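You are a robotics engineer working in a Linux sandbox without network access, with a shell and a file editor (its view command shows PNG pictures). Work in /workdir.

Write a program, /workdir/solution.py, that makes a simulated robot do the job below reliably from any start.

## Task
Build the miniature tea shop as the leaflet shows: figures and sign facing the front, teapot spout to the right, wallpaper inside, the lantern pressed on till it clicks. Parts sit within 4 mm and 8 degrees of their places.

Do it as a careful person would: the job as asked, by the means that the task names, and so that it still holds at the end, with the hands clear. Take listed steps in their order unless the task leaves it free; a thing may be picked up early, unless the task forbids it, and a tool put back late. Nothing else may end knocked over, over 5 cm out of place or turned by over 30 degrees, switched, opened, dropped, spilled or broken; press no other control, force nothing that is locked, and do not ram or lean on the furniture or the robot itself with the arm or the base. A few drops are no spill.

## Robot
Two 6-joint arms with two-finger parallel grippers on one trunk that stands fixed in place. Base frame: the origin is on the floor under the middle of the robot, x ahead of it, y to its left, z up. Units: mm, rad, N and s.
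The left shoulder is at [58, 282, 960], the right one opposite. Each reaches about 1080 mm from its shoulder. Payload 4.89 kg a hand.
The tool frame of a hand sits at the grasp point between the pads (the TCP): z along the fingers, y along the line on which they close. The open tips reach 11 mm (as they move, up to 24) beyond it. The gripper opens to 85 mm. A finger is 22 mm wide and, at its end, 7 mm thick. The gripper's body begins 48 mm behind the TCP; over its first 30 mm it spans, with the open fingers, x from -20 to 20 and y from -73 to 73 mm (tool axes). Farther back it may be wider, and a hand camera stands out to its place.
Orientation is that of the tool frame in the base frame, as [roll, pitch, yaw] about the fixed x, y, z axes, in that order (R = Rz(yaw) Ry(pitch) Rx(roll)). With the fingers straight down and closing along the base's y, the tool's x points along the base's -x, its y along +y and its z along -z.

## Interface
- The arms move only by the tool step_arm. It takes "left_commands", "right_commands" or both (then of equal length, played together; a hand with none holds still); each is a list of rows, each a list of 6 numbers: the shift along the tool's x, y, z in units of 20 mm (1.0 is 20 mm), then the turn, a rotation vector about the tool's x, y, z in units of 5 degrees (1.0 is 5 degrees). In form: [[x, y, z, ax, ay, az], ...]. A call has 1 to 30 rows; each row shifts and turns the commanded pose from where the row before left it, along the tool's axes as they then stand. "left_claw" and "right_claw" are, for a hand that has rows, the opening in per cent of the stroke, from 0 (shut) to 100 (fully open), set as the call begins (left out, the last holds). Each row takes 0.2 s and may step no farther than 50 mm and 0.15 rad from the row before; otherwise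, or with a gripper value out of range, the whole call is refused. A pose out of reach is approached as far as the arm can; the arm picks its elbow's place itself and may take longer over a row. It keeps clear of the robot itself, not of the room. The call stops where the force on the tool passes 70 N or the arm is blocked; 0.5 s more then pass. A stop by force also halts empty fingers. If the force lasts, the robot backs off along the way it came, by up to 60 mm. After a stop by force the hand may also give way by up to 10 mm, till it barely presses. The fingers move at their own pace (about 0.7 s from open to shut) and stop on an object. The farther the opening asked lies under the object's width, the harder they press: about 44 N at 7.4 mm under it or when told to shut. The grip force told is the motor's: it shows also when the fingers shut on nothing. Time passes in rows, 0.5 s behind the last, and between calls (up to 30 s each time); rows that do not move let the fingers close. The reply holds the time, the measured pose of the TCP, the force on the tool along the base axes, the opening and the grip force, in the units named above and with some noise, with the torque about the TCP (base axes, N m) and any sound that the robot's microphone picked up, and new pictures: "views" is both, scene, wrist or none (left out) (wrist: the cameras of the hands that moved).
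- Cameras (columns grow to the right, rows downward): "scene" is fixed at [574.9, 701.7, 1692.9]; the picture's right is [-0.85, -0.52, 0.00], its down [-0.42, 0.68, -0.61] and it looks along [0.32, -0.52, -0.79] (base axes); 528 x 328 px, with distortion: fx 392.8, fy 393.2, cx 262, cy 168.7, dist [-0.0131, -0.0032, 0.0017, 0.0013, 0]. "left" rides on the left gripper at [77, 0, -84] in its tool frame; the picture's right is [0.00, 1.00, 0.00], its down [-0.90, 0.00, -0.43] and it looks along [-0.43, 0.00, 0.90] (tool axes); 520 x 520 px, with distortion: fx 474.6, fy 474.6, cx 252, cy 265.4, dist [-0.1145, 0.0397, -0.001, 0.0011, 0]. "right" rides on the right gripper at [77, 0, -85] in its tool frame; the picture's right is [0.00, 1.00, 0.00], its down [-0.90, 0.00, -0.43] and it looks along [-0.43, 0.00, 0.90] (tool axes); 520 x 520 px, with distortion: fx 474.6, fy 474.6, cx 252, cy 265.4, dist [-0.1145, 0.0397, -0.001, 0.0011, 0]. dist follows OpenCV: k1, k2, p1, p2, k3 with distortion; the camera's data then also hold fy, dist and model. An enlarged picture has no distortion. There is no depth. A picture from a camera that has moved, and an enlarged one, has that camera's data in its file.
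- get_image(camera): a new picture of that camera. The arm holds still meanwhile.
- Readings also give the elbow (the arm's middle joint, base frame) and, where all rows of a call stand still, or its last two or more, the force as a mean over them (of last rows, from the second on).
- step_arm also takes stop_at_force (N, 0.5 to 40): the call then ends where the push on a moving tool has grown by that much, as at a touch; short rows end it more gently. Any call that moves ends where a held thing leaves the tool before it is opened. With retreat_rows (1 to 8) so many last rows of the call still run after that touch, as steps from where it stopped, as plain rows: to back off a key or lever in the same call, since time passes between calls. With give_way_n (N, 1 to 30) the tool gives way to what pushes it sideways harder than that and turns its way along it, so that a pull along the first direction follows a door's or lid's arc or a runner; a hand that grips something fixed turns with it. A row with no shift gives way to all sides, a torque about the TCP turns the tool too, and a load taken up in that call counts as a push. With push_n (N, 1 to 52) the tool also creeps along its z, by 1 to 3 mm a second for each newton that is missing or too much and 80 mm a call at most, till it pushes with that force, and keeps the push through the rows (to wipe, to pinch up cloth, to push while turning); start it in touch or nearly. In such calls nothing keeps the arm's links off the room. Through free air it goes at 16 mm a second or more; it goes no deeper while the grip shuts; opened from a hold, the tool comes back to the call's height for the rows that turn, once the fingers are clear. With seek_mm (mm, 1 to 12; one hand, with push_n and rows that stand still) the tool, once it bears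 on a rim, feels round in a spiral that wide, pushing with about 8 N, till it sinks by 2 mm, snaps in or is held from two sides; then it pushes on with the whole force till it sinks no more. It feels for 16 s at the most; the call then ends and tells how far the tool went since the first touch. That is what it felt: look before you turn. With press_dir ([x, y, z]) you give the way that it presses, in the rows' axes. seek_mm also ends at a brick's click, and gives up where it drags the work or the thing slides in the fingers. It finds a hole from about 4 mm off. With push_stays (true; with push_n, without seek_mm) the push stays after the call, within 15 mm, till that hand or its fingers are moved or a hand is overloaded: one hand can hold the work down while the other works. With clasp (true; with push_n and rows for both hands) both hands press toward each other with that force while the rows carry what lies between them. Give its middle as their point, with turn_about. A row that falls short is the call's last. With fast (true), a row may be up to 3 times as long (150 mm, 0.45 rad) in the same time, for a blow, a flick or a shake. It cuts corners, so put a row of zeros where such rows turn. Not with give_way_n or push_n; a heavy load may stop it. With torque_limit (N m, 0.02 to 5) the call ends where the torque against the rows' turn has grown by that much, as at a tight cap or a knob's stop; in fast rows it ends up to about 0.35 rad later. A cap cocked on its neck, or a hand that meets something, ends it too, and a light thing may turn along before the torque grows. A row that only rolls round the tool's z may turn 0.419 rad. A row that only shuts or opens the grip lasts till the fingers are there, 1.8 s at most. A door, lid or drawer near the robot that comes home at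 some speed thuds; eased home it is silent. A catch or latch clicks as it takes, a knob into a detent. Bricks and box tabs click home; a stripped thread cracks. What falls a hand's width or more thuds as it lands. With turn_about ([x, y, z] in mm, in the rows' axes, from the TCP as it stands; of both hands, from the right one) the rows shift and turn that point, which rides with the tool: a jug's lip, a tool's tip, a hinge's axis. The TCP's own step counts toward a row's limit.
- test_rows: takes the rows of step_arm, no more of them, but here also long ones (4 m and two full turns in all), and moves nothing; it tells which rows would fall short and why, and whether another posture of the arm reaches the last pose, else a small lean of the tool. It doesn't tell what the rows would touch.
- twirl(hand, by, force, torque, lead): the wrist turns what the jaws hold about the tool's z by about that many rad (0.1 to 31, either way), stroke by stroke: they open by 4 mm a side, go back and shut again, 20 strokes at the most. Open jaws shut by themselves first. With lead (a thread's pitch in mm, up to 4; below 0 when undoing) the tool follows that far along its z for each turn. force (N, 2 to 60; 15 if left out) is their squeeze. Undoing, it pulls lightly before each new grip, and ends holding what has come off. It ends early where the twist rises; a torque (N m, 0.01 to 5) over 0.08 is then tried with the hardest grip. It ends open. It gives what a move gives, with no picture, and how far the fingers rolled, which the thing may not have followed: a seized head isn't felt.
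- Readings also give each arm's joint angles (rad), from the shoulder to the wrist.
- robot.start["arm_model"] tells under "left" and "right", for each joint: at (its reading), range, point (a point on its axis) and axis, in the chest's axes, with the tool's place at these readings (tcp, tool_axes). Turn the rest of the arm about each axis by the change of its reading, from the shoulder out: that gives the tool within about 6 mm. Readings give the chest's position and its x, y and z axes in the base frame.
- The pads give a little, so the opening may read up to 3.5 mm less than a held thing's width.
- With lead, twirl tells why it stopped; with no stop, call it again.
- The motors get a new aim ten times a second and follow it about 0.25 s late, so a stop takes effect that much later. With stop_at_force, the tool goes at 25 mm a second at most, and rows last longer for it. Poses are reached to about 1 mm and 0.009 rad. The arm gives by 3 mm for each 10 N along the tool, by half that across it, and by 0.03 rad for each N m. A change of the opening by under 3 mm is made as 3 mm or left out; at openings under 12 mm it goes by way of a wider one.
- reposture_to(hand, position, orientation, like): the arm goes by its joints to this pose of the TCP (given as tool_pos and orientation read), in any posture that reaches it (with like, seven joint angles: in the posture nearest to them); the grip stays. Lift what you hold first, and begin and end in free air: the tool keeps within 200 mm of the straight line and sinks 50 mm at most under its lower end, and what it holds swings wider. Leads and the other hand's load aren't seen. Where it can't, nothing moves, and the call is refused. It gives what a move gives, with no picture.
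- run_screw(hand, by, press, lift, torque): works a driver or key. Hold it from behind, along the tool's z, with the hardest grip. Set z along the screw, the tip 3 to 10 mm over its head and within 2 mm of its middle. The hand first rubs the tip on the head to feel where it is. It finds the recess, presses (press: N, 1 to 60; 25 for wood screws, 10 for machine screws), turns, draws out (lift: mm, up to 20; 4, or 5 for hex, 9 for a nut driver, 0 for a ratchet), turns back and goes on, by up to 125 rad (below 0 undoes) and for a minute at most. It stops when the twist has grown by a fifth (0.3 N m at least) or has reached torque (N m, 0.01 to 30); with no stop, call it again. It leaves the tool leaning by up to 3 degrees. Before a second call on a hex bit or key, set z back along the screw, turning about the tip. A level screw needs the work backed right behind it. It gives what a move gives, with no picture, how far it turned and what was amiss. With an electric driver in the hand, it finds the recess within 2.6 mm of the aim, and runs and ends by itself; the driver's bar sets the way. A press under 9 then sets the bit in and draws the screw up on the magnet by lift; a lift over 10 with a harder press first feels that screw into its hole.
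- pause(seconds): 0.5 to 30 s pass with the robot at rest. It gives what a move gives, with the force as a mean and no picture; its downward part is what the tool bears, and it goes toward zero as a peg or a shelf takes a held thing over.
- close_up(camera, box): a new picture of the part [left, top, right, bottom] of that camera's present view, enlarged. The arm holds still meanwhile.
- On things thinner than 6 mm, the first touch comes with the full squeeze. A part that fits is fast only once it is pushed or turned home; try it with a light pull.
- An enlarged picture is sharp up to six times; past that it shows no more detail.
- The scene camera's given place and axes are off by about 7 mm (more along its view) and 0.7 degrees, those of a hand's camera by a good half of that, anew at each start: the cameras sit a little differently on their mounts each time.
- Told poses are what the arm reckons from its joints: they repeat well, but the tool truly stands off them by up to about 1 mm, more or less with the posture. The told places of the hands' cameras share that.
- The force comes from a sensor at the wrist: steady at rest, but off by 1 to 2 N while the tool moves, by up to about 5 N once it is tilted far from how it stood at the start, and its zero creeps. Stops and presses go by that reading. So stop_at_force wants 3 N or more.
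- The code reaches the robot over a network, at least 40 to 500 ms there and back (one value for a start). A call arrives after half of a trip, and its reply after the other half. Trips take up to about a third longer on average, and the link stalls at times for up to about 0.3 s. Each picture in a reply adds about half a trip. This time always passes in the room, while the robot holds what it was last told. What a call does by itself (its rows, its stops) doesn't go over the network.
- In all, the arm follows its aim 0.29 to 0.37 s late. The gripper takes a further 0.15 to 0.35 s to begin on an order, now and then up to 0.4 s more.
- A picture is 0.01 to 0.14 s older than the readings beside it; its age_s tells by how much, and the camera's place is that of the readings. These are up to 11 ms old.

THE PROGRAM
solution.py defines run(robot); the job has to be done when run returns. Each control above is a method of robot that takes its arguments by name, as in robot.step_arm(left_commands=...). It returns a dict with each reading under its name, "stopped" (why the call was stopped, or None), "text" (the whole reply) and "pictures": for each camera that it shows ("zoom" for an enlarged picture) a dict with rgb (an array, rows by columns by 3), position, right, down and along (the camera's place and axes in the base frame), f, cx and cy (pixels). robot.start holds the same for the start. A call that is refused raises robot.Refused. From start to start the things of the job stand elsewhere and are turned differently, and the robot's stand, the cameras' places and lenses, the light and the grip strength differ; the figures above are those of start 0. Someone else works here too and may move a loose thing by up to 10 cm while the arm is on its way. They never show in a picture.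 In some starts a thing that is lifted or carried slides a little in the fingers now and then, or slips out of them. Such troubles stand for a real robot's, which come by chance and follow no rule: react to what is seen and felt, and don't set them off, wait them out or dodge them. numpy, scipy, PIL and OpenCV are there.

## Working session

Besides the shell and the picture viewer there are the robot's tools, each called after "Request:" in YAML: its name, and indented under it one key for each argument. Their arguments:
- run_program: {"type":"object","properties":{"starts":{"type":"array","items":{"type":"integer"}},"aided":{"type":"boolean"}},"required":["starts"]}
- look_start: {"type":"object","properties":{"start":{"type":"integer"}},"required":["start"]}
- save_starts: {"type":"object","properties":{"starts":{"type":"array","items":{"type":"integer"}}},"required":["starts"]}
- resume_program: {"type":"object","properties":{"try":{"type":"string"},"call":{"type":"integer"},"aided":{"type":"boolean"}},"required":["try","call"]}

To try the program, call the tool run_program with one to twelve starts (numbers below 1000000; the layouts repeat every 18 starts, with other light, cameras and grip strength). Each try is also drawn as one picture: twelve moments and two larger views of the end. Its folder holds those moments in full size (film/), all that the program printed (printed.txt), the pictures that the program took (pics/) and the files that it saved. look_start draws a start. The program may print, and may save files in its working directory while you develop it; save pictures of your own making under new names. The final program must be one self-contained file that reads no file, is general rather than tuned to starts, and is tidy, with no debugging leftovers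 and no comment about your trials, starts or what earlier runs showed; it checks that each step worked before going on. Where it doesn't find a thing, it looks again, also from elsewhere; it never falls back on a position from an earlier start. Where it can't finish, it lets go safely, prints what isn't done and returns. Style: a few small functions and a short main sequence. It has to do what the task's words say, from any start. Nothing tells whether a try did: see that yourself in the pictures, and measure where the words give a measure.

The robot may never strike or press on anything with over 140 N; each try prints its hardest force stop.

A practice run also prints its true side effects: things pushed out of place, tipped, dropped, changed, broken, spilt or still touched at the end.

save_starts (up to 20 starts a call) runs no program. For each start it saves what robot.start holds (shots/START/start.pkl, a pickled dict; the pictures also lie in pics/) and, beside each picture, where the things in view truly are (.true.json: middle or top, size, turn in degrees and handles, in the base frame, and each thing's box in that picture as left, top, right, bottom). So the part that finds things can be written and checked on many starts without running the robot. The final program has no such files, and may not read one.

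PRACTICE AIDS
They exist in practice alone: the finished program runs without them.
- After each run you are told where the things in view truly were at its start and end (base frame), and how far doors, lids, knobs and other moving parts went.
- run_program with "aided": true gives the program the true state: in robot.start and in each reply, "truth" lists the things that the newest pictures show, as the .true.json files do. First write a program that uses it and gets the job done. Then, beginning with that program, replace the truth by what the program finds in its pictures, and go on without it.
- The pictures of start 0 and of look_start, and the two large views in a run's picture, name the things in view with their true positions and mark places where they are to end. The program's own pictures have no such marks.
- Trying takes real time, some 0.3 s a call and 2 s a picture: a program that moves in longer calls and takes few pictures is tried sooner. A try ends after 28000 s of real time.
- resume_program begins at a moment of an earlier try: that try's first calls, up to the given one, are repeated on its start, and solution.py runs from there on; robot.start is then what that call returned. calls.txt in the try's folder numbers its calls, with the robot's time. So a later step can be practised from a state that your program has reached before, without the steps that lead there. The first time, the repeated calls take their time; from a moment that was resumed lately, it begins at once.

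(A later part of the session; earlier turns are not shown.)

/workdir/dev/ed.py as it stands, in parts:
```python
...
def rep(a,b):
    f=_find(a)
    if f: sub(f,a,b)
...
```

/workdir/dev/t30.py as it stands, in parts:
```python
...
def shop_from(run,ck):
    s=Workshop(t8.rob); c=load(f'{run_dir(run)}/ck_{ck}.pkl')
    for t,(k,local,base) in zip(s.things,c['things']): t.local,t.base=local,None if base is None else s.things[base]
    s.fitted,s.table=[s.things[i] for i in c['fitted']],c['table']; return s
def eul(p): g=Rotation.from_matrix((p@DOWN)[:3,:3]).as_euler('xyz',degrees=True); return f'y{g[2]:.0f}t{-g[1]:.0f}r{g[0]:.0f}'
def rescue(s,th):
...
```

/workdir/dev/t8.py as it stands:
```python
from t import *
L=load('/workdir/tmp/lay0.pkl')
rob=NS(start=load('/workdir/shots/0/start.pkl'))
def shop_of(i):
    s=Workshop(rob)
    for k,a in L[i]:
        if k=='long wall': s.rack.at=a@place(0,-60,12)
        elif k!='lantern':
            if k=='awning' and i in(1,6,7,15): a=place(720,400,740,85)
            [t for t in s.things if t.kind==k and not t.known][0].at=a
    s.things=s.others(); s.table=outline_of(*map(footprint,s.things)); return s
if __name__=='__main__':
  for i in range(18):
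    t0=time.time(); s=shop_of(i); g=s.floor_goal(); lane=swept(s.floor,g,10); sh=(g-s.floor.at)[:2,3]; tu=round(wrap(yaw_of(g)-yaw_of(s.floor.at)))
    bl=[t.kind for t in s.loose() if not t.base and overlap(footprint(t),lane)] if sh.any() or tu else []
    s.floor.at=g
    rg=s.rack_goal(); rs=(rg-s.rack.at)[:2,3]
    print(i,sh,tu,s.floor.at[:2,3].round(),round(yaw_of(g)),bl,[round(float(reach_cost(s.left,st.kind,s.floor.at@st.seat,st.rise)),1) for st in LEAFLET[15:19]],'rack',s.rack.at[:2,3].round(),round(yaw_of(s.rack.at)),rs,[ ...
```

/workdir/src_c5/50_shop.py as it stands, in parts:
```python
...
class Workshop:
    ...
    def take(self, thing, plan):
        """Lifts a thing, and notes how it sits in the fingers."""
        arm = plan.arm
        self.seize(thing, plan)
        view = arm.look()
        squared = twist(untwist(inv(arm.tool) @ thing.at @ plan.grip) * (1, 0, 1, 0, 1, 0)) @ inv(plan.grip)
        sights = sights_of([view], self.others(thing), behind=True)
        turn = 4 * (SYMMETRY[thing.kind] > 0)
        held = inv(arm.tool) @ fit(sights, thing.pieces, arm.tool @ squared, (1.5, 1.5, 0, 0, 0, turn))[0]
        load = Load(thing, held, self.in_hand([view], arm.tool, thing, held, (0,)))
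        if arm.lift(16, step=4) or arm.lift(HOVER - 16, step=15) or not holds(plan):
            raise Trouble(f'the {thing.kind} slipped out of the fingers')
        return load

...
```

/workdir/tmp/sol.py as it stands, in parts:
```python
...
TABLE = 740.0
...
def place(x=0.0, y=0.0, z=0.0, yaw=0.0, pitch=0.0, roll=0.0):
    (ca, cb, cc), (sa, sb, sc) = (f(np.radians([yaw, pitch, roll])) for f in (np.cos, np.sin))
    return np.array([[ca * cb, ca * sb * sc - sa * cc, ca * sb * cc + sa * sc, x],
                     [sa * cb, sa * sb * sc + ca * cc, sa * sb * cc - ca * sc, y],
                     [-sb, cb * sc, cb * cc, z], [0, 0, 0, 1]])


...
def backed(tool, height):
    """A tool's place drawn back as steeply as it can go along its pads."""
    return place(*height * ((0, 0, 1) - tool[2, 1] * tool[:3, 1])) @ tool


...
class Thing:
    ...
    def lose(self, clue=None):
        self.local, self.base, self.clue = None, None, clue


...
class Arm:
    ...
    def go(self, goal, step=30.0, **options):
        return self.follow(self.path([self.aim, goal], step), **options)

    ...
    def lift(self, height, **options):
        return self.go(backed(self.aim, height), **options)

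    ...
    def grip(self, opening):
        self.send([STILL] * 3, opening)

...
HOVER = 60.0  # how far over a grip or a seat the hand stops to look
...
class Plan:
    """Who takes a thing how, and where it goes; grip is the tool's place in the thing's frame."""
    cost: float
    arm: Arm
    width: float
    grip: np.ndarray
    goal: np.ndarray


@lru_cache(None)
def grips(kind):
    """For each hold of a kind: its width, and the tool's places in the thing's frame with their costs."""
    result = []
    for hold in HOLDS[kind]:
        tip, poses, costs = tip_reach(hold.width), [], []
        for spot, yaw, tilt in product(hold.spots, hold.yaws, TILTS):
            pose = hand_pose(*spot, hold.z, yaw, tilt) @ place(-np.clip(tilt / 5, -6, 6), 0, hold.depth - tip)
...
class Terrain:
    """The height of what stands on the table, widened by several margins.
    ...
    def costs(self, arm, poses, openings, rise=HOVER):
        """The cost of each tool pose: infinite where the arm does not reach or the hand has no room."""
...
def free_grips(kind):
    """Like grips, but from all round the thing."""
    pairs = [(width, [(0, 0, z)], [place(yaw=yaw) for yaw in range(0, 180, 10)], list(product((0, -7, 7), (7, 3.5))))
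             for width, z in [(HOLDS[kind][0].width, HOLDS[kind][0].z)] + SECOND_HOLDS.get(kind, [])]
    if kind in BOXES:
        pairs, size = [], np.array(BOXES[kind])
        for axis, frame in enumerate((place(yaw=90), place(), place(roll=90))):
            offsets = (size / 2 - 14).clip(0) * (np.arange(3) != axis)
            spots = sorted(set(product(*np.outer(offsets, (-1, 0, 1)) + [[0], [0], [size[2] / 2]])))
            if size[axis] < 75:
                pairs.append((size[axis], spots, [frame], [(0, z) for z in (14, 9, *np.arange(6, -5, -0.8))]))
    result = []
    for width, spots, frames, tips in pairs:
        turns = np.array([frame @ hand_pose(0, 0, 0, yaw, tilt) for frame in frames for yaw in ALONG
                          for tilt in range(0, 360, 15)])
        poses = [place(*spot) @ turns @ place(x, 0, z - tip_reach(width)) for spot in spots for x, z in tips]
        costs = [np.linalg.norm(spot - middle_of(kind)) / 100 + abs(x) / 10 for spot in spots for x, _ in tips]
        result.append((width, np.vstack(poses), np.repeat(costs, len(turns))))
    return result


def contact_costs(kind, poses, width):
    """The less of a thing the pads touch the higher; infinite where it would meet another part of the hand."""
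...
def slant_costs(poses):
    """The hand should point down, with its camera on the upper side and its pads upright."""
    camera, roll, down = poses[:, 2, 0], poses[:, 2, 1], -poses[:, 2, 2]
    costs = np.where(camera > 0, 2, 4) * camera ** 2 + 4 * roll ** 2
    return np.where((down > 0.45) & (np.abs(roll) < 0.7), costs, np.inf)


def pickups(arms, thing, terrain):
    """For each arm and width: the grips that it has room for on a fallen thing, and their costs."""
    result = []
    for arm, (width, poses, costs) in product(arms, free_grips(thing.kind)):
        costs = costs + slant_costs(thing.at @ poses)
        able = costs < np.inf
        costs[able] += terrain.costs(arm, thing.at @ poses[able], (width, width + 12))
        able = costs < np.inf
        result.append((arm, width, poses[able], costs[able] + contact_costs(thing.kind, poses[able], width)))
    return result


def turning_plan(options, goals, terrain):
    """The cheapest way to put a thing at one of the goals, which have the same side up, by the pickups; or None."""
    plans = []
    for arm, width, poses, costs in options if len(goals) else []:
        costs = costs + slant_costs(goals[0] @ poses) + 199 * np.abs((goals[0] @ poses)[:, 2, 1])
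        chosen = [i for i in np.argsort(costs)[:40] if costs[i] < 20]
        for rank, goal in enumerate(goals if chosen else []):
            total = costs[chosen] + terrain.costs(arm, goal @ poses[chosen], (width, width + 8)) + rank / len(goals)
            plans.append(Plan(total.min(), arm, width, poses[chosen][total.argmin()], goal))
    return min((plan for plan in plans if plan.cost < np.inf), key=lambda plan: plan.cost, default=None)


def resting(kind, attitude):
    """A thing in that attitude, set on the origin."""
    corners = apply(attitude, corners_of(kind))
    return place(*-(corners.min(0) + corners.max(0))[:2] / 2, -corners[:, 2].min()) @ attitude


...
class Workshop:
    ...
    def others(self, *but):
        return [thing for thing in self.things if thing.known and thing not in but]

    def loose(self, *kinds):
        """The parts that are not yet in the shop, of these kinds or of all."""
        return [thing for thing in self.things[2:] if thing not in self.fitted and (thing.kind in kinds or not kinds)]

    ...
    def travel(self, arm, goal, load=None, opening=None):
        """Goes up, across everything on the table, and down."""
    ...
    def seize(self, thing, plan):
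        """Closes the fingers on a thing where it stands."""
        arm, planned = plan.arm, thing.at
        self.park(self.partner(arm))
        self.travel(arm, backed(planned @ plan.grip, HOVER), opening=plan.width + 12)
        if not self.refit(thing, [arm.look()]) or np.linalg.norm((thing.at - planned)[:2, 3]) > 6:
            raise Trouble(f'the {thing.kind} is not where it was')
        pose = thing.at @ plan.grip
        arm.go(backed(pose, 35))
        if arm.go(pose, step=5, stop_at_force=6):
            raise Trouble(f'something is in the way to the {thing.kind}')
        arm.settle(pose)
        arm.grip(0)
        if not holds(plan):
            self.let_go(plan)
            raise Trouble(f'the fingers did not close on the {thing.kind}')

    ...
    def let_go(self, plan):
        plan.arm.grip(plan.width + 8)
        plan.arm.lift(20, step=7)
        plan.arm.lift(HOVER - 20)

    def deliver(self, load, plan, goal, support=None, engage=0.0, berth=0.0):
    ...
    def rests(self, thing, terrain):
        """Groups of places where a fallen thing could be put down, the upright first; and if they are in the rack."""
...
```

```bash
cd /workdir && cat dev/build.sh dev/debug.py dev/e3.py dev/ed.py dev/t30.py dev/dry.py; ls runs
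```

```text
#!/bin/bash
# build.sh            -> final file;  build.sh dev [experiment.py] -> with the logging harness
cd /workdir; cat src/*.py > solution.py
if [ "$1" = dev ]; then cat dev/trace.py dev/debug.py $2 >> solution.py; fi
python -m py_compile solution.py


# ======== dev harness ========
import pickle, sys, time, traceback, copy, os
np.set_printoptions(suppress=True, precision=1, linewidth=220)
_log = open('log.txt', 'w')
_S = dict(calls=0, pics=[], shop=None, depth=0, truth=None, t=0)
def LOG(*a):
    print(f"[{_S['calls']}|{_S['t']:.0f}]" + ' ' * _S['depth'], *a, file=_log, flush=True)
def _fmt(v):
    if isinstance(v, Thing): return f'{v.kind}{_fmt(v.at) if v.known else None}'
    if isinstance(v, Load): return 'L' + str(np.r_[v.held[:3, 3]].round(1))
    if isinstance(v, Arm): return v.name
    if isinstance(v, Step): return v.kind
    if isinstance(v, Plan):
        g = Rotation.from_matrix((v.grip @ DOWN)[:3, :3]).as_euler('xyz', degrees=True)
        return f'Plan({v.cost:.1f} {v.arm.name} w{v.width} yaw{g[2]:.0f} tilt{-g[1]:.0f} x{v.grip[0,3]:.0f} ->{_fmt(v.goal)})'
    if isinstance(v, np.ndarray) and v.shape == (4, 4): return f'({v[0,3]:.1f},{v[1,3]:.1f},{v[2,3]:.1f},{yaw_of(v):.1f})'
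    if isinstance(v, (list, tuple)): return '[' + ','.join(_fmt(x) for x in v[:22]) + ']'
    if isinstance(v, (float, np.floating)): return f'{v:.2f}'
    if isinstance(v, (View, Terrain, Eye, Workshop)): return type(v).__name__[0]
    if isinstance(v, np.ndarray) and v.size > 6: return 'arr'
    return str(v)
class _Robot:
    def __init__(s, r): s.r, s.start, s.Refused = r, r.start, r.Refused
    def __getattr__(s, n):
        f = getattr(s.r, n)
        def g(**k):
            r = f(**k); _S['calls'] += 1; _S['t'] = r.get('time_s', _S['t'])
            if r.get('truth'): _S['tr'] = r['truth']
            if r.get('pictures'): _S['truth'] = r.get('truth'); _S['pic'] = list(r['pictures'].values())[0]
            odd = [l for l in r['text'].split('\n') if l and not l.startswith(('left', 'right', 'time', 'chest'))]
            h = 'left' if 'left_commands' in k else 'right'
            extra = {a: b for a, b in k.items() if 'commands' not in a and a != 'press_dir'}
            if n == 'step_arm' and (r['stopped'] or odd or 'push_n' in k or extra.get(h + '_claw') == 0):
                tail = [l for l in r['text'].split('\n') if l and not l.startswith(('left', 'right', 'time', 'chest'))]
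                LOG('  ~', h, extra, 'pos', r[h + '_tool_pos'], 'F', r[h + '_force'], 'T', r[h + '_wrist_torque'], 'open', r[h + '_opening'], ' | '.join(tail).replace('the commanded pose', 'cp').replace('the force on the tool changed by as much as was asked; cp now lies on the row\'s line, as far along as the tool got', 'touch')[:260])
            return r
        return g
def _trace(owner, name, result=True):
    f = getattr(owner, name) if owner else globals()[name]
    def g(*a, **k):
        args = [x for x in a if not isinstance(x, Workshop)]
        if result != 'only': LOG(name, *map(_fmt, args), *[f'{x}={_fmt(y)}' for x, y in k.items()])
        _S['depth'] += 1
        try: r = f(*a, **k)
        except Trouble as e:
            if not getattr(e, 'seen', 0): LOG('!! TROUBLE', e); e.seen = 1
            raise
        finally: _S['depth'] -= 1
        if result == 'only': LOG(name, *map(_fmt, args), '=', _fmt(r))
        elif result and r is not None: LOG(' =', _fmt(r))
        return r
    if owner: setattr(owner, name, g)
    else: globals()[name] = g
for _n in TRACE.split():
    if hasattr(Workshop, _n.rstrip('=')): _trace(Workshop, _n.rstrip('='), 'only' if _n.endswith('=') else True)
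    elif _n.rstrip('=') in globals(): _trace(None, _n.rstrip('='), 'only' if _n.endswith('=') else True)
_look = Arm.look
def _look2(arm):
    v = _look(arm); shop = _S['shop']; fr = sys._getframe(1); names = []
    while fr and len(names) < 8: names.append(fr.f_code.co_name); fr = fr.f_back
    names = [n for n in names if n not in ('g', '<listcomp>')]
    pic = dict(_S['pic']); pic['rgb'] = cv2.imencode('.png', pic['rgb'])[1]
    pickle.dump(dict(pic=pic, hand=arm.name, tool=arm.tool, opening=arm.opening, mount=arm.eye.mount, cast=arm.eye.cast, by=names, truth=_S['truth'], calls=_S['calls'],
                     things=[(t.kind, t.at, t.pieces is not MODELS[t.kind]) for t in shop.others()]), open(f'v{len(_S["pics"]):03d}.pkl', 'wb'))
    LOG(f'  pic v{len(_S["pics"]):03d}', arm.name, names[0]); _S['pics'].append(1)
    _check_truth(shop)
    return v
Arm.look = _look2
_init = Workshop.__init__
def _init2(shop, robot):
    _init(shop, robot); _S['shop'] = shop
Workshop.__init__ = _init2
def _checkpoint(shop, name):
    ix = lambda t: shop.things.index(t) if t in shop.things else None
    pickle.dump(dict(things=[(t.kind, t.local, ix(t.base)) for t in shop.things], fitted=[ix(t) for t in shop.fitted], table=shop.table,
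                     eyes=[(a.eye.mount, a.eye.cast) for a in shop.arms], calls=_S['calls']), open(f'ck_{name}.pkl', 'wb'))
    LOG('checkpoint', name)
def _restore(robot, f):
    shop, c = Workshop(robot), pickle.load(open(f, 'rb'))
    for t, (k, local, base) in zip(shop.things, c['things']): t.local, t.base = local, None if base is None else shop.things[base]
    shop.fitted, shop.table = [shop.things[i] for i in c['fitted']], c['table']
    for a, e in zip(shop.arms, c['eyes']): a.eye.mount, a.eye.cast = e
    _S['calls'] = c['calls']
    return shop
_KIND={'shop floor':'floor','tea urn':'urn','cat figure':'cat','frog figure':'frog','rabbit figure':'rabbit','striped awning':'awning','shop sign':'sign','slotted wall block':'rack'}
def _kind(t):
    k = t['name'].replace('miniature ', '').replace('small ', ''); return _KIND.get(k, k)
def _mid(kind, at):
    p = apply(at, corners_of(kind)); return (p.min(0) + p.max(0)) / 2
def _true_off(kind, at):
    c = [t for t in _S['truth'] or [] if _kind(t) == kind]
    if not c: return None
    t = min(c, key=lambda t: np.linalg.norm(_mid(kind, at) - t['centre']))
    return np.r_[t['centre'] - _mid(kind, at), wrap(t['yaw'] - yaw_of(at), SYMMETRY[kind] or 1e-3), t['tilt']]
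def _check_truth(shop):
    for th in shop.others():
        if th is _S.get('carried') or shop.table is None or th.kind in ('stool', 'short wall') and sum(_kind(t) == th.kind for t in _S['truth'] or []) < 2: continue
        o = _true_off(th.kind, th.at)
        if o is not None and (abs(o[:3]).max() > 9 or o[4] > 5):
            if np.abs(_S.setdefault('told', {}).get(id(th), 0) - o).max() > 6: LOG('MOVED', _fmt(th), o)
            _S['told'][id(th)] = o
_take = Workshop.take
def _take2(shop, thing, plan):
    _S['carried'] = thing; return _take(shop, thing, plan)
Workshop.take = _take2
_confirm = Workshop.confirm
def _confirm2(shop, thing, arm):
    _S['carried'] = None; meant = thing.at
    try: _confirm(shop, thing, arm)
    finally: LOG('  placed', thing.kind, 'true-meant', _true_off(thing.kind, meant))
Workshop.confirm = _confirm2
_sits = sits
def sits(kind, at, meant, *a):
    r = _sits(kind, at, meant, *a)
    if not a: LOG('  sits', kind, r, untwist(inv(meant) @ at))
    return r
_inspect, _locate, _in_hand = Workshop.inspect, Workshop.locate, Workshop.in_hand
def _spy(f, store):
    def g(*a, **k):
        fit0, out = globals()['fit'], []
        def spy(*a, **k): out.append(fit0(*a, **k)); return out[-1]
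        globals()['fit'] = spy
        try: r = f(*a, **k)
        finally: globals()['fit'] = fit0; _S.setdefault(store, []).append(round(max(o[1] for o in out), 2))
        _S[store + 'r'] = _S.get(store + 'r', []) + [r]
        return r
    return g
Workshop.locate, Workshop.in_hand = _spy(_locate, 'loc'), _spy(_in_hand, 'inh')
def _inspect2(shop, arm, load, support, aside):
    old, oldheld, before = load.seen, load.held, support.at; _S.update(loc=[], inh=[], inhr=[])
    at = _inspect(shop, arm, load, support, aside)
    own = [] if load.thing.kind in SUNK else ['SLID' if load.seen is not old else 'still', untwist(inv(old) @ _S['inhr'][0])]
    LOG('  inspect', support.kind, untwist(inv(before) @ at), f"{_S['loc'][0]:.2f}", *own,
        *(['aside', untwist(inv(oldheld) @ load.held), _S['loc'][1:]] if len(_S['loc']) > 1 else []), _S['inh'], 'true', _true_off(load.thing.kind, arm.tool @ load.held))
    return at
Workshop.inspect = _inspect2
_lower = Workshop.lower
def _lower2(shop, arm, load, goal, engage):
    r = _lower(shop, arm, load, goal, engage); LOG('  lowered', load.thing.kind, r, untwist(inv(goal) @ arm.tool @ load.held)); return r
Workshop.lower = _lower2
_fu = fit_upright
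def fit_upright(*a, **k):
    r = _fu(*a, **k); _S['merit'] = r.merit; return r
_far = fit_any_way_round
def fit_any_way_round(sights, thing, *a):
    r = _far(sights, thing, *a)
    if sys._getframe(1).f_code.co_name in ('study', 'take_stock'): LOG('  way', thing.kind, f'm{r.merit:.2f}', untwist(inv(a[0]) @ r.at)[[0, 1, 5]], len(sights))
    return r
_refit = Workshop.refit
def _refit2(shop, thing, views):
    b = thing.at; r = _refit(shop, thing, views); d = untwist(inv(b) @ thing.at)
    if len(views) == 1 or not r or abs(d).max() > 3: LOG('  refit', _fmt(thing), f"m{_S['merit']:.2f} d{d[[0, 1, 5]]}" + ('' if r else ' FAILED'))
    return r
Workshop.refit = _refit2
_install = Workshop.install
def _install2(shop, step):
    _checkpoint(shop, len(shop.fitted)); return _install(shop, step)
Workshop.install = _install2
_survey = Workshop.survey
def _survey2(shop):
    _survey(shop); _checkpoint(shop, 's'); LOG('mounts', *[untwist(a.eye.mount).round(2).tolist() for a in shop.arms]); LOG(_fmt(shop.things))
Workshop.survey = _survey2
_hunt, _ff = Workshop.hunt, fit_fallen
def fit_fallen(views, kind, known, area):
    t0 = time.time(); r = _ff(views, kind, known, area)
    LOG('  fallen?', kind, f'm{r.merit:.2f} n{r.count}', Thing(kind, r.at).middle, 'up', r.at[2, :3] * 10, 'lean', round(lean_of(r.at)), 'true', _true_off(kind, r.at), len(views), f'{time.time() - t0:.0f}s')
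    return r
def _hunt2(shop, thing):
    _S['carried'] = thing; LOG('hunt', thing.kind, thing.clue); _checkpoint(shop, f"h{_S['calls']}"); _hunt(shop, thing)
    LOG('  hunted', _fmt(thing), thing.base and thing.base.kind, 'fallen' * thing.fallen); _S['carried'] = None
Workshop.hunt = _hunt2
_rp = Workshop.rescue_plan
def _eul(p): g = Rotation.from_matrix((p @ DOWN)[:3, :3]).as_euler('xyz', degrees=True); return f'y{g[2]:.0f}t{-g[1]:.0f}r{g[0]:.0f}'
def _rp2(shop, thing):
    _checkpoint(shop, f"r{_S['calls']}")
    try: p, st = _rp(shop, thing)
    except Trouble as e: LOG('!! TROUBLE', e); e.seen = 1; raise
    LOG('  rescue', f'{p.arm.name} w{p.width} c{p.cost:.1f} {_eul(thing.at @ p.grip)}>{_eul(p.goal @ p.grip)}', _fmt(p.goal), 'up', p.goal[2, :3], 'R' if st else ''); return p, st
Workshop.rescue_plan = _rp2
INJECT = {}
_travel = Workshop.travel
def _travel2(shop, arm, goal, load=None, opening=None):
    if not (load and INJECT.get(load.thing.kind) and load.thing not in _S.setdefault('dropped', [])): return _travel(shop, arm, goal, load, opening)
    _S['dropped'].append(load.thing); part = INJECT[load.thing.kind].pop(0)
    def follow(poses, **k):
        del arm.follow; n = max(1, min(len(poses) - 1, int(part * len(poses))))
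        arm.follow(poses[:n]); arm.follow(poses[n:n + 4], opening=arm.opening + 16); arm.grip(0)
        LOG('INJECTED DROP', load.thing.kind, _fmt(arm.tool)); return 'injected drop'
    arm.follow = follow
    return _travel(shop, arm, goal, load, opening)
Workshop.travel = _travel2
_run = run
def run(robot):
    t0 = time.time()
    try: (globals().get('experiment') or _run)(_Robot(robot))
    except Exception:
        LOG(traceback.format_exc()); print(traceback.format_exc()[-500:])
    LOG('end; real', round(time.time() - t0))
def experiment(robot):
    r = np.random.default_rng(int(abs(robot.start['left_tool_pos'][0]) * 10))
    for kind, n in (('counter', 1), ('short wall', 2), ('sign', 1)):
        INJECT[kind] = list(r.uniform(0.3, 0.95, n))
    shop = Workshop(robot)
    def tolerant(*a):
        try: shop.attempt(*a)
        except Trouble as e: LOG('GAVE UP', e)
    globals()['TRIES'] = 3
    shop.attempt(shop.survey); shop.attempt(shop.fetch_floor)
    tolerant(shop.install, FURNISHINGS[3])
    home = shop.rack.at; shop.attempt(shop.move_rack)
    for step in WALLS: shop.attempt(shop.install, step)
    shop.attempt(shop.move_rack, home); shop.attempt(shop.install, AWNING); shop.attempt(shop.install, SIGN); shop.withdraw()
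def sub(f,a,b):
    s=open(f).read(); assert s.count(a)==1,(f,a,s.count(a)); open(f,'w').write(s.replace(a,b))
def between(f,a,b,new):
    s=open(f).read(); i=s.index(a); j=s.index(b,i); open(f,'w').write(s[:i]+new+s[j:])
H,M,V,Q,A,P,S,D=['/workdir/src/'+n+'.py' for n in '00_head 10_models 20_vision 25_search 30_arm 40_plan 50_shop'.split()]+['/workdir/dev/debug.py']
import glob
def _find(a):
    fs=[f for f in sorted(glob.glob('/workdir/src/*.py')) for _ in range(open(f).read().count(a))]
    if len(fs)!=1: print('EDIT FAILED',len(fs),repr(a[:90])); return None
    return fs[0]
def rep(a,b):
    f=_find(a)
    if f: sub(f,a,b)
def span(a,b,new):
    f=_find(a)
    if f: between(f,a,b,new)
from t import *
import t8
def shop_from(run,ck):
    s=Workshop(t8.rob); c=load(f'{run_dir(run)}/ck_{ck}.pkl')
    for t,(k,local,base) in zip(s.things,c['things']): t.local,t.base=local,None if base is None else s.things[base]
    s.fitted,s.table=[s.things[i] for i in c['fitted']],c['table']; return s
def eul(p): g=Rotation.from_matrix((p@DOWN)[:3,:3]).as_euler('xyz',degrees=True); return f'y{g[2]:.0f}t{-g[1]:.0f}r{g[0]:.0f}'
def rescue(s,th):
    out=[];t0=time.time()
    for _ in range(4):
        if not th.fallen: break
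        try: p,st=s.rescue_plan(th)
        except Trouble as e: out.append('NONE'); break
        out.append(f'{p.arm.name[0]}w{p.width} c{p.cost:.1f} {eul(th.at@p.grip)}>{eul(p.goal@p.grip)} up{p.goal[2,:3].round().astype(int)}'+('R' if st else '')); out[-1]=out[-1].replace('-0','0').replace('r0','')
        th.local=p.goal
        if st and lean_of(p.goal)<1: th.base=s.rack; th.at=p.goal
    return ' | '.join(out)+f' {time.time()-t0:.0f}s'
if __name__=='__main__':
  r=np.random.default_rng(int(sys.argv[1]))
  for n in sys.argv[2:]:
    n=int(n)
    for att in (place(roll=90),place(pitch=90),place(pitch=180)):
        s=shop_from(['021_start72','021_start79','021_start84','021_start89'][r.integers(4)],n); th=s.loose(STEPS[n].kind)[0]; th.lose(); T=Terrain(s.others())
        if th.kind in SUNK and att[2,2]<-.5 or att[2,2]<-.5 and th.kind in ROLLING+('bush','lamp post'): continue
        while 1:
            at=place(r.uniform(680,980),r.uniform(-300,400) if n<15 else r.uniform(0,450),TABLE,r.uniform(0,360))@resting(th.kind,att)
            if T.depths(at[None],cage(th.kind))[1,0]<1: break
        th.local=at; print(th.kind,at[2,:3].round().astype(int),at[:2,3].round(),rescue(s,th),flush=True)
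from t import *
import t8
def rand_shop(seed):
    r=np.random.default_rng(seed); s=Workshop(t8.rob)
    def put(t,f,gap):
        for _ in range(3000):
            t.local=f()
            if np.linalg.norm(s.right.base-t.at[:2,3])>1030 and t.kind not in('floor','rack','awning'): continue
            if not any(overlap(outline_of(footprint(t),margin=gap),footprint(o)) for o in s.others(t) if not o.base): return
        raise Trouble('layout')
    put(s.floor,lambda:place(r.uniform(790,925),r.uniform(-45,160),762,-90+r.uniform(-5,5) if r.random()<.5 else r.uniform(-180,180)),0)
    put(s.rack,lambda:place(r.uniform(845,1000),r.uniform(265,515),762,r.uniform(-115,-68)),18)
    for t in s.things[2:]:
        if t.kind=='awning': put(t,lambda:place(r.uniform(660,760),r.uniform(330,540),740,90+r.uniform(-25,25)),20)
    for t in s.things[2:]:
        if not t.known:
            fig=t.kind in('cat','frog','rabbit')
            put(t,lambda:place(r.uniform(645,800 if fig else 1085),r.uniform(-530,130),740,r.uniform(-180,180)),28)
    s.table=outline_of(*map(footprint,s.things)); return s
def dry(s):
    log=[]
    def carry(thing,plan,step=None):
        sup=step and s.support(step); g=Rotation.from_matrix((plan.grip@DOWN)[:3,:3]).as_euler('xyz',degrees=True)
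        if not step: log.append('r:'+thing.kind[:4])
        elif step.kind in SUNK or step is AWNING or plan.cost>2.5: log.append(f'{thing.kind[:2]}{plan.arm.name[0].upper()}{-g[1]:.0f}'+(f'c{plan.cost:.1f}' if plan.cost>2.5 else ''))
        if step and step.kind in SUNK:
            o=s.partner(plan.arm); at=raised(plan.goal,step.engage+22); mid=apply(at,corners_of(thing.kind).mean(0)/2); T=Terrain(s.others())
            n=[y for y in(-45,-10,-80) if viewpoint(o,mid,400,near([y*o.side],20),(35,28,42),T) is not None]
            if len(n)<3: log.append(f'aside{n}')
        thing.local,thing.base=(inv(sup.at)@plan.goal if step else plan.goal),sup
    def slide(slab,handle,goal):
        if footprint_shift(slab,goal)<8: return
        lane=swept(slab,goal,10)
        for thing in s.loose():
            if not thing.base and overlap(footprint(thing),lane): carry(thing,s.relay_plan(thing,keep_off=[lane]))
        if not best_plan(s.arms,handle,goal@inv(slab.at)@handle.at,Terrain(s.others()),Terrain([])): raise Trouble('no grip to draw '+slab.kind)
        log.append(f'{slab.kind}{(goal-slab.at)[:2,3].round().astype(int)}{wrap(yaw_of(goal)-yaw_of(slab.at)):.0f}'); slab.at=goal
    s.carry,s.slide=carry,slide; s.study=lambda t:None; s.survey=s.press_lantern=s.take_stock=lambda:None
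    s.attempt=lambda f,*a: f(*a) if not(a and isinstance(a[0],Step) and not s.loose(a[0].kind)) else None
    log.append(f'F{s.floor.at[0,3]:.0f},{s.floor.at[1,3]:.0f},{yaw_of(s.floor.at):.0f}')
    try: build(s)
    except Trouble as e: log.append('!!!! '+str(e))
    return ' '.join(log)
if __name__=='__main__':
    for i in range(int(sys.argv[1]),int(sys.argv[2])):
        t0=time.time()
        try: s=t8.shop_of(i) if i<18 else rand_shop(i)
        except Trouble: continue
        print(i,dry(s),f'{time.time()-t0:.0f}s',flush=True)
002_start9
003_start9
004_start9
005_start9
006_start9
007_start9
008_start16
009_start18
009_start19
009_start20
010_start9
011_start21
011_start22
011_start23
011_start24
011_start25
011_start26
011_start28
011_start29
012_start31
013_start31
014_start31
015_start31
016_start31
017_start37
018_start38
018_start41
018_start50
019_start54
019_start56
019_start57
019_start64
020_start72
020_start74
020_start75
020_start78
020_start81
020_start82
021_start72
021_start73
021_start76
021_start77
021_start79
021_start82
021_start84
021_start89
022_start76
023_start79
023_start84
```

```bash
cd /workdir && grep -n "" runs/023_start84/log.txt | awk -F'[][|]' '$2>=222 && $2<=262' | cut -c1-230 | head -60; sed -n 244,254p runs/023_start84/calls.txt | cut -c1-250
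```

```text
133:[222|670]    pic v066 right views_of
134:[224|674]    pic v067 right views_of
135:[224|674]    fallen? counter m0.29 n1546 [ 826.4 -148.1  754.9] up [ -0. -10.   1.] lean 84 true [ 0.4 -3.  -0.4  0.3 86. ] 8 8s
136:[224|674]    hunted counter(816.6,-130.8,752.9,-150.3) None fallen
137:[224|674] checkpoint 0
138:[224|674] install counter
139:[224|674]  checkpoint r224
140:[224|674]    rescue left w31 c2.9 y33t30r-6>y180t-60r-0 (760.0,-270.0,798.0,-90.0) up [1. 0. 0.] 
141:[224|674]  seize counter(816.6,-130.8,752.9,-150.3) Plan(2.9 left w31 yaw-150 tilt-0 x13 ->(760.0,-270.0,798.0,-90.0))
142:[230|705]     pic v068 left seize
143:[230|705]   MOVED counter(816.6,-130.8,752.9,-150.3) [ 0.4 -3.  -0.4  0.3 86. ]
144:[230|705]     refit counter(817.0,-131.1,752.9,-150.3) m0.28 d[-0.2  0.   0. ]
145:[235|713]     ~ left {'left_claw': 0.0} pos [812.4, -148.8, 776.2] F [1.3, -0.9, 0.4] T [0.14, 0.09, 0.07] open 31.3 
146:[236|713]    pic v069 left take
147:[246|739]    ~ left {'stop_at_force': 6} pos [738.0, -254.3, 813.9] F [1.5, 0.3, 2.7] T [0.0, -0.11, -0.08] open 30.8 stopped in row 5 (left hand): touch
148:[246|739]    lowered counter True [ 3.3 -0.   0.2  0.   0.  -0.2]
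149:[249|744]  hunt counter [ 760. -250.  798.]
150:[249|744]  checkpoint h249
151:[250|751]    ~ left {} pos [530.2, 415.5, 1079.6] F [1.1, 0.3, 0.8] T [-0.06, 0.13, 0.02] open 39.1 heard: thud, thud, thud
152:[253|760]    pic v070 right views_of
153:[255|765]    pic v071 right views_of
154:[257|771]    pic v072 right views_of
155:[259|774]    pic v073 right views_of
156:[259|774]    fallen? counter m0.08 n166 [ 603.5 -142.2  760.7] up [  0.2 -10.    0.7] lean 86 true [-247.1   13.2 -746.4   40.    86. ] 4 5s
157:[262|791]    pic v074 right views_of
244 736.2 s step_arm
245 737.5 s step_arm
246 739.1 s step_arm
247 741.0 s step_arm
248 742.7 s step_arm
249 744.1 s step_arm
250 751.1 s step_arm
251 753.5 s step_arm
252 759.5 s step_arm
253 759.6 s get_image
254 765.3 s step_arm
```

```bash
cd /workdir && grep -n "" runs/023_start79/log.txt | awk -F'[][|]' '$2>=270 && $2<=310' | cut -c1-230 | head -50; cat dev/show.py | head -30
```

```text
167:[270|728]  !! TROUBLE the left hand was stopped on its way (injected drop)
168:[271|732] take_stock
169:[273|739]    pic v071 right overview
170:[275|743]    pic v072 right overview
171:[278|751]    pic v073 right overview
172:[281|762]    pic v074 left overview
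173:[283|766]    pic v075 left overview
174:[286|774]    pic v076 left overview
175:[286|774]    way floor m0.67 [ 0.   0.5 -0.1] 6
176:[286|774]    refit urn(736.0,289.4,740.0,0.0) m0.17 d[-4.9  7.   0. ]
177:[286|774]  hunt short wall [ 790.4  279.5 1017. ]
178:[286|774]  checkpoint h286
179:[288|787]    pic v077 left views_of
180:[290|793]    pic v078 left views_of
181:[292|798]    pic v079 left views_of
182:[294|801]    pic v080 left views_of
183:[294|801]    fallen? short wall m0.38 n602 [757.6 274.6 784.1] up [-5.8  8.1 -0.7] lean 94 true None 4 5s
184:[297|817]    pic v081 left views_of
185:[299|823]    pic v082 left views_of
186:[301|828]    pic v083 left views_of
187:[303|832]    pic v084 left views_of
188:[303|832]    fallen? short wall m0.36 n1308 [757.6 274.6 784.4] up [-5.8  8.1 -0.7] lean 94 true None 8 6s
189:[303|832]    hunted short wall(809.7,318.1,788.9,-47.4) None fallen
190:[303|832] checkpoint 2
191:[303|832] install short wall
192:[303|832]  checkpoint r303
193:[303|832]  !! TROUBLE there is no way to stand the short wall up
194:[305|846] take_stock
195:[307|853]    pic v085 right overview
196:[309|856]    pic v086 right overview
from t import *
# show.py run cols scale i j k...  : pictures with the models as believed at the NEXT picture (i+ = next state)
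r,cols,s=sys.argv[1],int(sys.argv[2]),float(sys.argv[3]); ims=[]
for a in sys.argv[4:]:
    v=vload(r,int(a.rstrip('+-'))); th=vload(r,int(a[:-1])+1).things if a[-1]=='+' else [] if a[-1]=='-' else v.things
    im=draw(v,th,behind=v.d['opening']<60,s=s)[::-1,::-1]; m=int(25*s)
    ims.append(label(im[m:-m,m:-m],f"{a} {v.d['hand']} {v.d['by'][0]}"))
mont(ims,cols)
```

```bash
cd /workdir/dev && python show.py 023_start79 4 0.7 77- 78- 79- 80- 81- 82- 83- 84-
```

```text
(no output)
```

View /workdir/tmp/a.png

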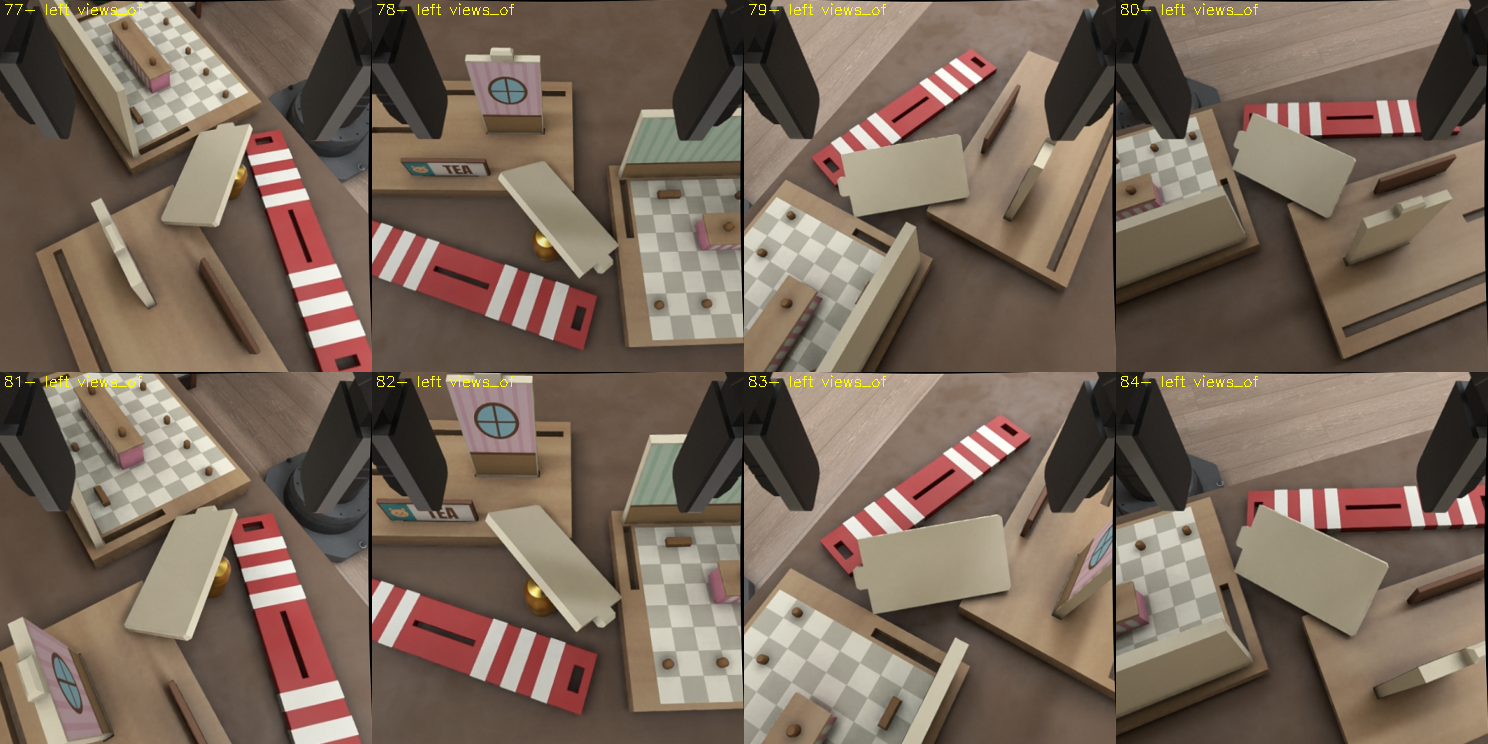

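```bash
cd /workdir/dev
cat > /tmp/e.py <<'EOF'
from ed import *
rep('''    goal: np.ndarray


@lru_cache(None)
def grips''','''    goal: np.ndarray
    endwise: bool = False

    def away(self, pose, distance):
        """A tool's place drawn away from the thing: upward, or if endwise along the fingers."""
        return pose @ place(z=-distance) if self.endwise else backed(pose, distance)


@lru_cache(None)
def grips''')
rep('''    return np.where((down > 0.45) & (np.abs(roll) < 0.7), costs, np.inf)
''','''    return np.where(down > 0.45, costs, np.inf)


def endwise_costs(terrain, arm, poses, openings):
    return np.max([terrain.costs(arm, poses @ place(z=-back), openings) for back in (0, HOVER / 2, HOVER)], 0)
''')
rep("costs[able] += terrain.costs(arm, thing.at @ poses[able], (width, width + 12))","costs[able] += endwise_costs(terrain, arm, thing.at @ poses[able], (width, width + 12))")
rep('''            total = costs[chosen] + terrain.costs(arm, goal @ poses[chosen], (width, width + 8)) + rank / len(goals)
            plans.append(Plan(total.min(), arm, width, poses[chosen][total.argmin()], goal))''','''            total = costs[chosen] + endwise_costs(terrain, arm, goal @ poses[chosen], (width, width + 8))
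            plans.append(Plan(total.min() + rank / len(goals), arm, width, poses[chosen][total.argmin()], goal, True))''')
rep("self.travel(arm, backed(planned @ plan.grip, HOVER), opening","self.travel(arm, plan.away(planned @ plan.grip, HOVER), opening")
rep("arm.go(backed(pose, 35))","arm.go(plan.away(pose, 35))")
rep('''        plan.arm.grip(plan.width + 8)
        plan.arm.lift(20, step=7)
        plan.arm.lift(HOVER - 20)
''','''        arm = plan.arm
        arm.grip(plan.width + 8)
        arm.go(plan.away(arm.aim, 20), step=7)
        arm.go(plan.away(arm.aim, HOVER - 20))
''')
EOF
python /tmp/e.py 2>&1 || (cp /tmp/e.py e_.py && python e_.py); cat t.py | head -30
```

```text
Traceback (most recent call last):
  File "/tmp/e.py", line 1, in <module>
    from ed import *
ModuleNotFoundError: No module named 'ed'
import sys, pickle, glob, time
from types import SimpleNamespace as NS
src=''.join(open(f).read() for f in sorted(glob.glob('/workdir/src/*.py')))
open('/workdir/tmp/sol.py','w').write(src); sys.path.insert(0,'/workdir/tmp')
import sol
from sol import *
np.set_printoptions(suppress=True,precision=2,linewidth=200)
def load(f): return pickle.load(open(f,'rb'))
def toolof(r,h):
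    a=np.degrees(r[h+'_orientation']); return place(*r[h+'_tool_pos'],a[2],a[1],a[0])
def oldview(f,eye=None):
    p=load(f); h=p['hand']; return View(p,eye or Eye(),toolof(p['reading'],h),p['reading'][h+'_opening'])
KIND={'shop floor':'floor','tea urn':'urn','cat figure':'cat','frog figure':'frog','rabbit figure':'rabbit','long wall':'long wall','short wall':'short wall','striped awning':'awning','shop sign':'sign','slotted wall block':'rack'}
def truth_things(truth):
    out=[]
    for t in truth:
        k=t['name'].replace('miniature ','').replace('small ',''); k=KIND.get(k,k)
        if k not in MODELS: continue
        z=762 if k in('floor','rack') else t['foot_top_z'][0]
        out.append(Thing(k,place(*t['centre'][:2],z,t['yaw'])))
    return out
def draw(view,things,behind=False,colour=(0,255,255),im=None,s=2):
    if im is None: im=cv2.resize(np.clip(view.rgb,0,255).astype(np.uint8)[...,::-1],None,fx=s,fy=s,interpolation=cv2.INTER_CUBIC)
    for t in things:
        own=outlines(view,t.pieces,t.at)
        if not own: continue
        oth=scenery(view,[o for o in things if o is not t],behind)
        for p in edge_marks(view,own,oth)[1]:
            cv2.circle(im,tuple(int(round(v)) for v in (p+.5)*s-.5),0,colour,-1)
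    return im
```

```bash
cd /workdir/dev && rm -f e_.py; cat > t31.py <<'EOF'
from t30 import *
s=shop_from('023_start79','r303'); th=[t for t in s.loose('short wall') if t.fallen][0]
print(rescue(s,th))
s=shop_from('021_start72',19); th=s.loose('sign')[0]; th.lose(); T=Terrain(s.others())
print([(t.kind,t.at[:2,3].round()) for t in s.things[:2]])
for yaw in (0,45,90):
  at=place(700,400,TABLE,yaw)@resting('sign',place(roll=90)); th.local=at
  for arm,(w,poses,costs) in product(s.arms[1:],free_grips('sign')):
    c=slant_costs(at@poses); a=c<np.inf; n1=a.sum()
    c[a]+=endwise_costs(T,arm,at@poses[a],(w,w+12)); a=c<np.inf; n2=a.sum()
    cc=contact_costs('sign',poses[a],w); print(yaw,w,len(poses),n1,n2,(cc<np.inf).sum(), sorted({eul(p) for p in (at@poses[a])[cc<np.inf]}))
for g,r in s.rests(th,T): print(len(g),r,end='; ')
EOF
python t31.py
```

```text
lw8 c3.3 y-140t-4r54>y-90t0 up[-1  0  0]R | lw8 c4.4 y90t30>y-90t-60 up[0 0 1]R 2s
[('floor', array([758., 148.])), ('rack', array([943., 444.]))]
0 5 6912 0 0 0 []
0 44 2304 864 48 27 ['y0t-0r-0', 'y0t-15r-0', 'y0t15r-0']
45 5 6912 0 0 0 []
45 44 2304 864 96 54 ['y-135t-0r0', 'y-135t-15r0', 'y-135t15r0', 'y45t-0r-0', 'y45t-15r-0', 'y45t15r-0']
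90 5 6912 0 0 0 []
90 44 2304 864 88 52 ['y-90t-0r0', 'y-90t-15r0', 'y-90t15r0', 'y90t-0r-0', 'y90t-15r0', 'y90t15r-0']
6 True; 0 True; 0 True; 3 True; 3 True; 0 True; 0 True; 3 True; 3 True; 12 False; 12 False; 12 False; 12 False; 12 False; 12 False; 12 False; 12 False; 
```

```bash
cd /workdir/dev && python - <<'EOF'
from ed import *
rep("*np.arange(6, -5, -0.8)","*np.arange(6, -11, -0.8)")
EOF
python t31.py | cut -c1-200; (python t30.py 1 19 19 19 16 16 17 17 3 3 > /tmp/o1 &  python t30.py 2 19 19 16 17 16 17 15 15 18 18 2 2 > /tmp/o2; wait); cat /tmp/o1 /tmp/o2
```

```text
lw8 c3.3 y-140t-4r54>y-90t0 up[-1  0  0]R | lw8 c4.4 y90t30>y-90t-60 up[0 0 1]R 4s
[('floor', array([758., 148.])), ('rack', array([943., 444.]))]
0 5 10368 0 0 0 []
0 44 3456 1296 182 45 ['y0t-0r-0', 'y0t-15r-0', 'y0t-30r-0', 'y0t-45r-0', 'y0t15r-0', 'y0t30r-0', 'y0t45r-0']
45 5 10368 0 0 0 []
45 44 3456 1296 372 90 ['y-135t-0r0', 'y-135t-15r0', 'y-135t-30r0', 'y-135t-45r0', 'y-135t15r0', 'y-135t30r0', 'y-135t45r0', 'y45t-0r-0', 'y45t-15r-0', 'y45t-30r-0', 'y45t-45r-0', 'y45t15r-0', 'y45t30
90 5 10368 0 0 0 []
90 44 3456 1296 296 74 ['y-90t-0r0', 'y-90t-15r0', 'y-90t-30r0', 'y-90t15r0', 'y-90t30r0', 'y-90t45r0', 'y90t-0r-0', 'y90t-15r0', 'y90t-30r-0', 'y90t-45r0', 'y90t15r-0']
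6 True; 0 True; 0 True; 3 True; 3 True; 0 True; 0 True; 3 True; 3 True; 12 False; 12 False; 12 False; 12 False; 12 False; 12 False; 12 False; 12 False; 
sign [0 1 0] [972.  86.] lw44 c3.9 y-18t15>y90t15 up[0 1 0] | lw44 c8.6 y-90t-45>y0t45 up[-1  0  0]R | lw5 c2.9 y-90t30>y-90t-60 up[0 0 1]R 8s
sign [-1  0  0] [763. 210.] lw5 c0.1 y-62t0>y-98t0 up[-1  0  0]R | lw5 c2.8 y82t30>y-98t-60 up[0 0 1]R 5s
sign [0 1 0] [903. 104.] NONE 0s
sign [-1  0  0] [894. 287.] lw5 c0.5 y-30t0>y-103t0 up[-1  0  0]R | lw5 c3.5 y77t30>y-103t-60 up[0 0 1]R 4s
sign [0 1 0] [717. 369.] lw44 c8.6 y-111t-45>y0t45 up[-1  0  0]R | lw5 c2.9 y-90t30>y-90t-60 up[0 0 1]R 5s
sign [-1  0  0] [690. 402.] lw5 c3.8 y-50t-45>y77t45 up[0 0 1]R 2s
short wall [0 1 0] [967. 158.] NONE 0s
short wall [-1  0  0] [727. 220.] lw8 c0.8 y6t-15>y-96t-15 up[-1  0  0]R | lw8 c4.1 y84t30>y-96t-60 up[0 0 1]R 3s
short wall [0 1 0] [1039.  128.] NONE 0s
short wall [-1  0  0] [972. -10.] lw8 c1.2 y-19t15>y90t15 up[-1  0  0]R | lw8 c4.3 y90t30>y-90t-60 up[0 0 1]R 3s
short wall [0 1 0] [970.   2.] lw68 c5.3 y94t-45>y0t45 up[0 0 1]R 0s
short wall [-1  0  0] [776. 221.] lw8 c1.0 y-15t0>y-96t0 up[-1  0  0]R | lw8 c3.6 y84t30>y-96t-60 up[0 0 1]R 3s
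short wall [0 1 0] [916.  60.] lw68 c2.3 y133t-15>y180t-15 up[0 1 0] | lw68 c0.5 y180t0>y0t0 up[0 1 0] | lw68 c4.8 y180t-30>y0t60 up[0 0 1]R 4s
short wall [-1  0  0] [962. 225.] NONE 1s
counter [0 1 0] [816. 351.] lw31 c2.7 y-126t30>y-90t-60 up[-1  0  0] | lw30 c3.2 y0t30>y90t-60 up[0 0 1] 9s
counter [-1  0  0] [ 803. -244.] rw30 c2.7 y-130t-60>y60t30 up[0 0 1] 3s
counter [ 0  0 -1] [ 760. -102.] rw30 c2.6 y117t30>y-90t-60 up[-1  0  0] | lw30 c3.0 y90t-60>y0t30 up[0 0 1] 12s
counter [0 1 0] [ 847. -264.] lw31 c3.2 y-60t30>y180t-60 up[-1  0  0] | rw30 c2.7 y90t-60>y0t30 up[0 0 1] 13s
counter [-1  0  0] [947. 148.] lw31 c0.9 y148t-15>y180t-15 up[-1  0  0] | lw30 c3.0 y90t-60>y0t30 up[0 0 1] 12s
counter [ 0  0 -1] [970. 184.] NONE 1sTraceback (most recent call last):
  File "/workdir/dev/t30.py", line 1, in <module>
    from t import *
  File "/workdir/dev/t.py", line 7, in <module>
    np.set_printoptions(suppress=True,precision=2,linewidth=200)
    ^^
NameError: name 'np' is not defined
```

```bash
cd /workdir && sed -i "s#open('/workdir/tmp/sol.py','w').write(src); sys.path.insert(0,'/workdir/tmp')#import os, tempfile; _d=tempfile.mkdtemp(); open(_d+'/sol.py','w').write(src); sys.path.insert(0,_d)#" dev/t.py && for f in runs/01[3-9]*/log.txt runs/02[0-3]*/log.txt; do awk -v f=$(basename $(dirname $f)) -F'[][|]' '/ seize /{s=$0; sub(/.*seize /,"",s); sub(/\(.*/,"",s)} /_claw.: 0.0} pos/{t0=$3; c0=$2} /left the tool/{p=$0; sub(/.*pos /,"",p); sub(/ F .*/,"",p); print f, s, "dt", $3-t0, "calls", $2-c0, p}' $f; done
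```

```text
016_start31 short wall dt 2 calls 3 [831.7, 507.6, 940.6]
021_start72 sign dt 4 calls 3 [884.9, 459.1, 860.4]
021_start73 counter dt 3 calls 3 [789.4, -378.3, 841.7]
021_start73 short wall dt 22 calls 9 [698.7, -136.5, 1008.2]
021_start73 short wall dt 53 calls 21 [675|1609]  !! TROUBLE the right hand was stopped on its way (stopped in row 7 (left hand): the held thing left the tool; the commanded pose is now the measured one)
021_start76 short wall dt 7 calls 4 [836.7, 248.5, 1028.5]
021_start76 short wall dt 7 calls 4 [651|1670]  !! TROUBLE the left hand was stopped on its way (stopped in row 8 (left hand): the held thing left the tool; the commanded pose is now the measured one)
021_start77 counter dt 14 calls 5 [747.5, 10.5, 883.9]
021_start77 counter dt 14 calls 5 [262|731]  !! TROUBLE the right hand was stopped on its way (stopped in row 9 (right hand): the held thing left the tool; the commanded pose is now the measured one)
021_start82 short wall dt 10 calls 5 [922.9, 65.8, 1007.4]
021_start82 short wall dt 10 calls 5 [694|1758]  !! TROUBLE the left hand was stopped on its way (stopped in row 4 (left hand): the held thing left the tool; the commanded pose is now the measured one)
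021_start84 long wall dt 4 calls 3 [939.9, 394.7, 934.6]
022_start76 short wall dt 7 calls 4 [836.3, 249.2, 1014.5]
022_start76 short wall dt 7 calls 4 [752|1670]  !! TROUBLE the left hand was stopped on its way (stopped in row 8 (left hand): the held thing left the tool; the commanded pose is now the measured one)
023_start84 counter dt 2 calls 2 [972.8, -155.7, 798.0]
```

```bash
cd /workdir && for r in 021_start73 021_start76 021_start77 021_start82 022_start76; do echo == $r; grep MOVED runs/$r/log.txt | cut -c1-120 | head -8; done; ls runs/021_start73 | grep -v '^v\|^ck' ; cat dev/trace.py
```

```text
== 021_start73
[256|670]   MOVED counter(760.9,-41.1,762.0,-87.0) [ 0.1 -9.9  6.   1.   7. ]
[263|694]  MOVED counter(761.1,-50.0,767.7,-85.8) [-0.1  2.4  1.3 -0.2  7. ]
== 021_start76
== 021_start77
== 021_start82
== 022_start76
calls.txt
film
film.png
log.txt
pics
printed.txt
solution.py

TRACE = 'install slide study seize take_stock press_lantern relay_plan= floor_goal= rack_goal= learn_mount='
```

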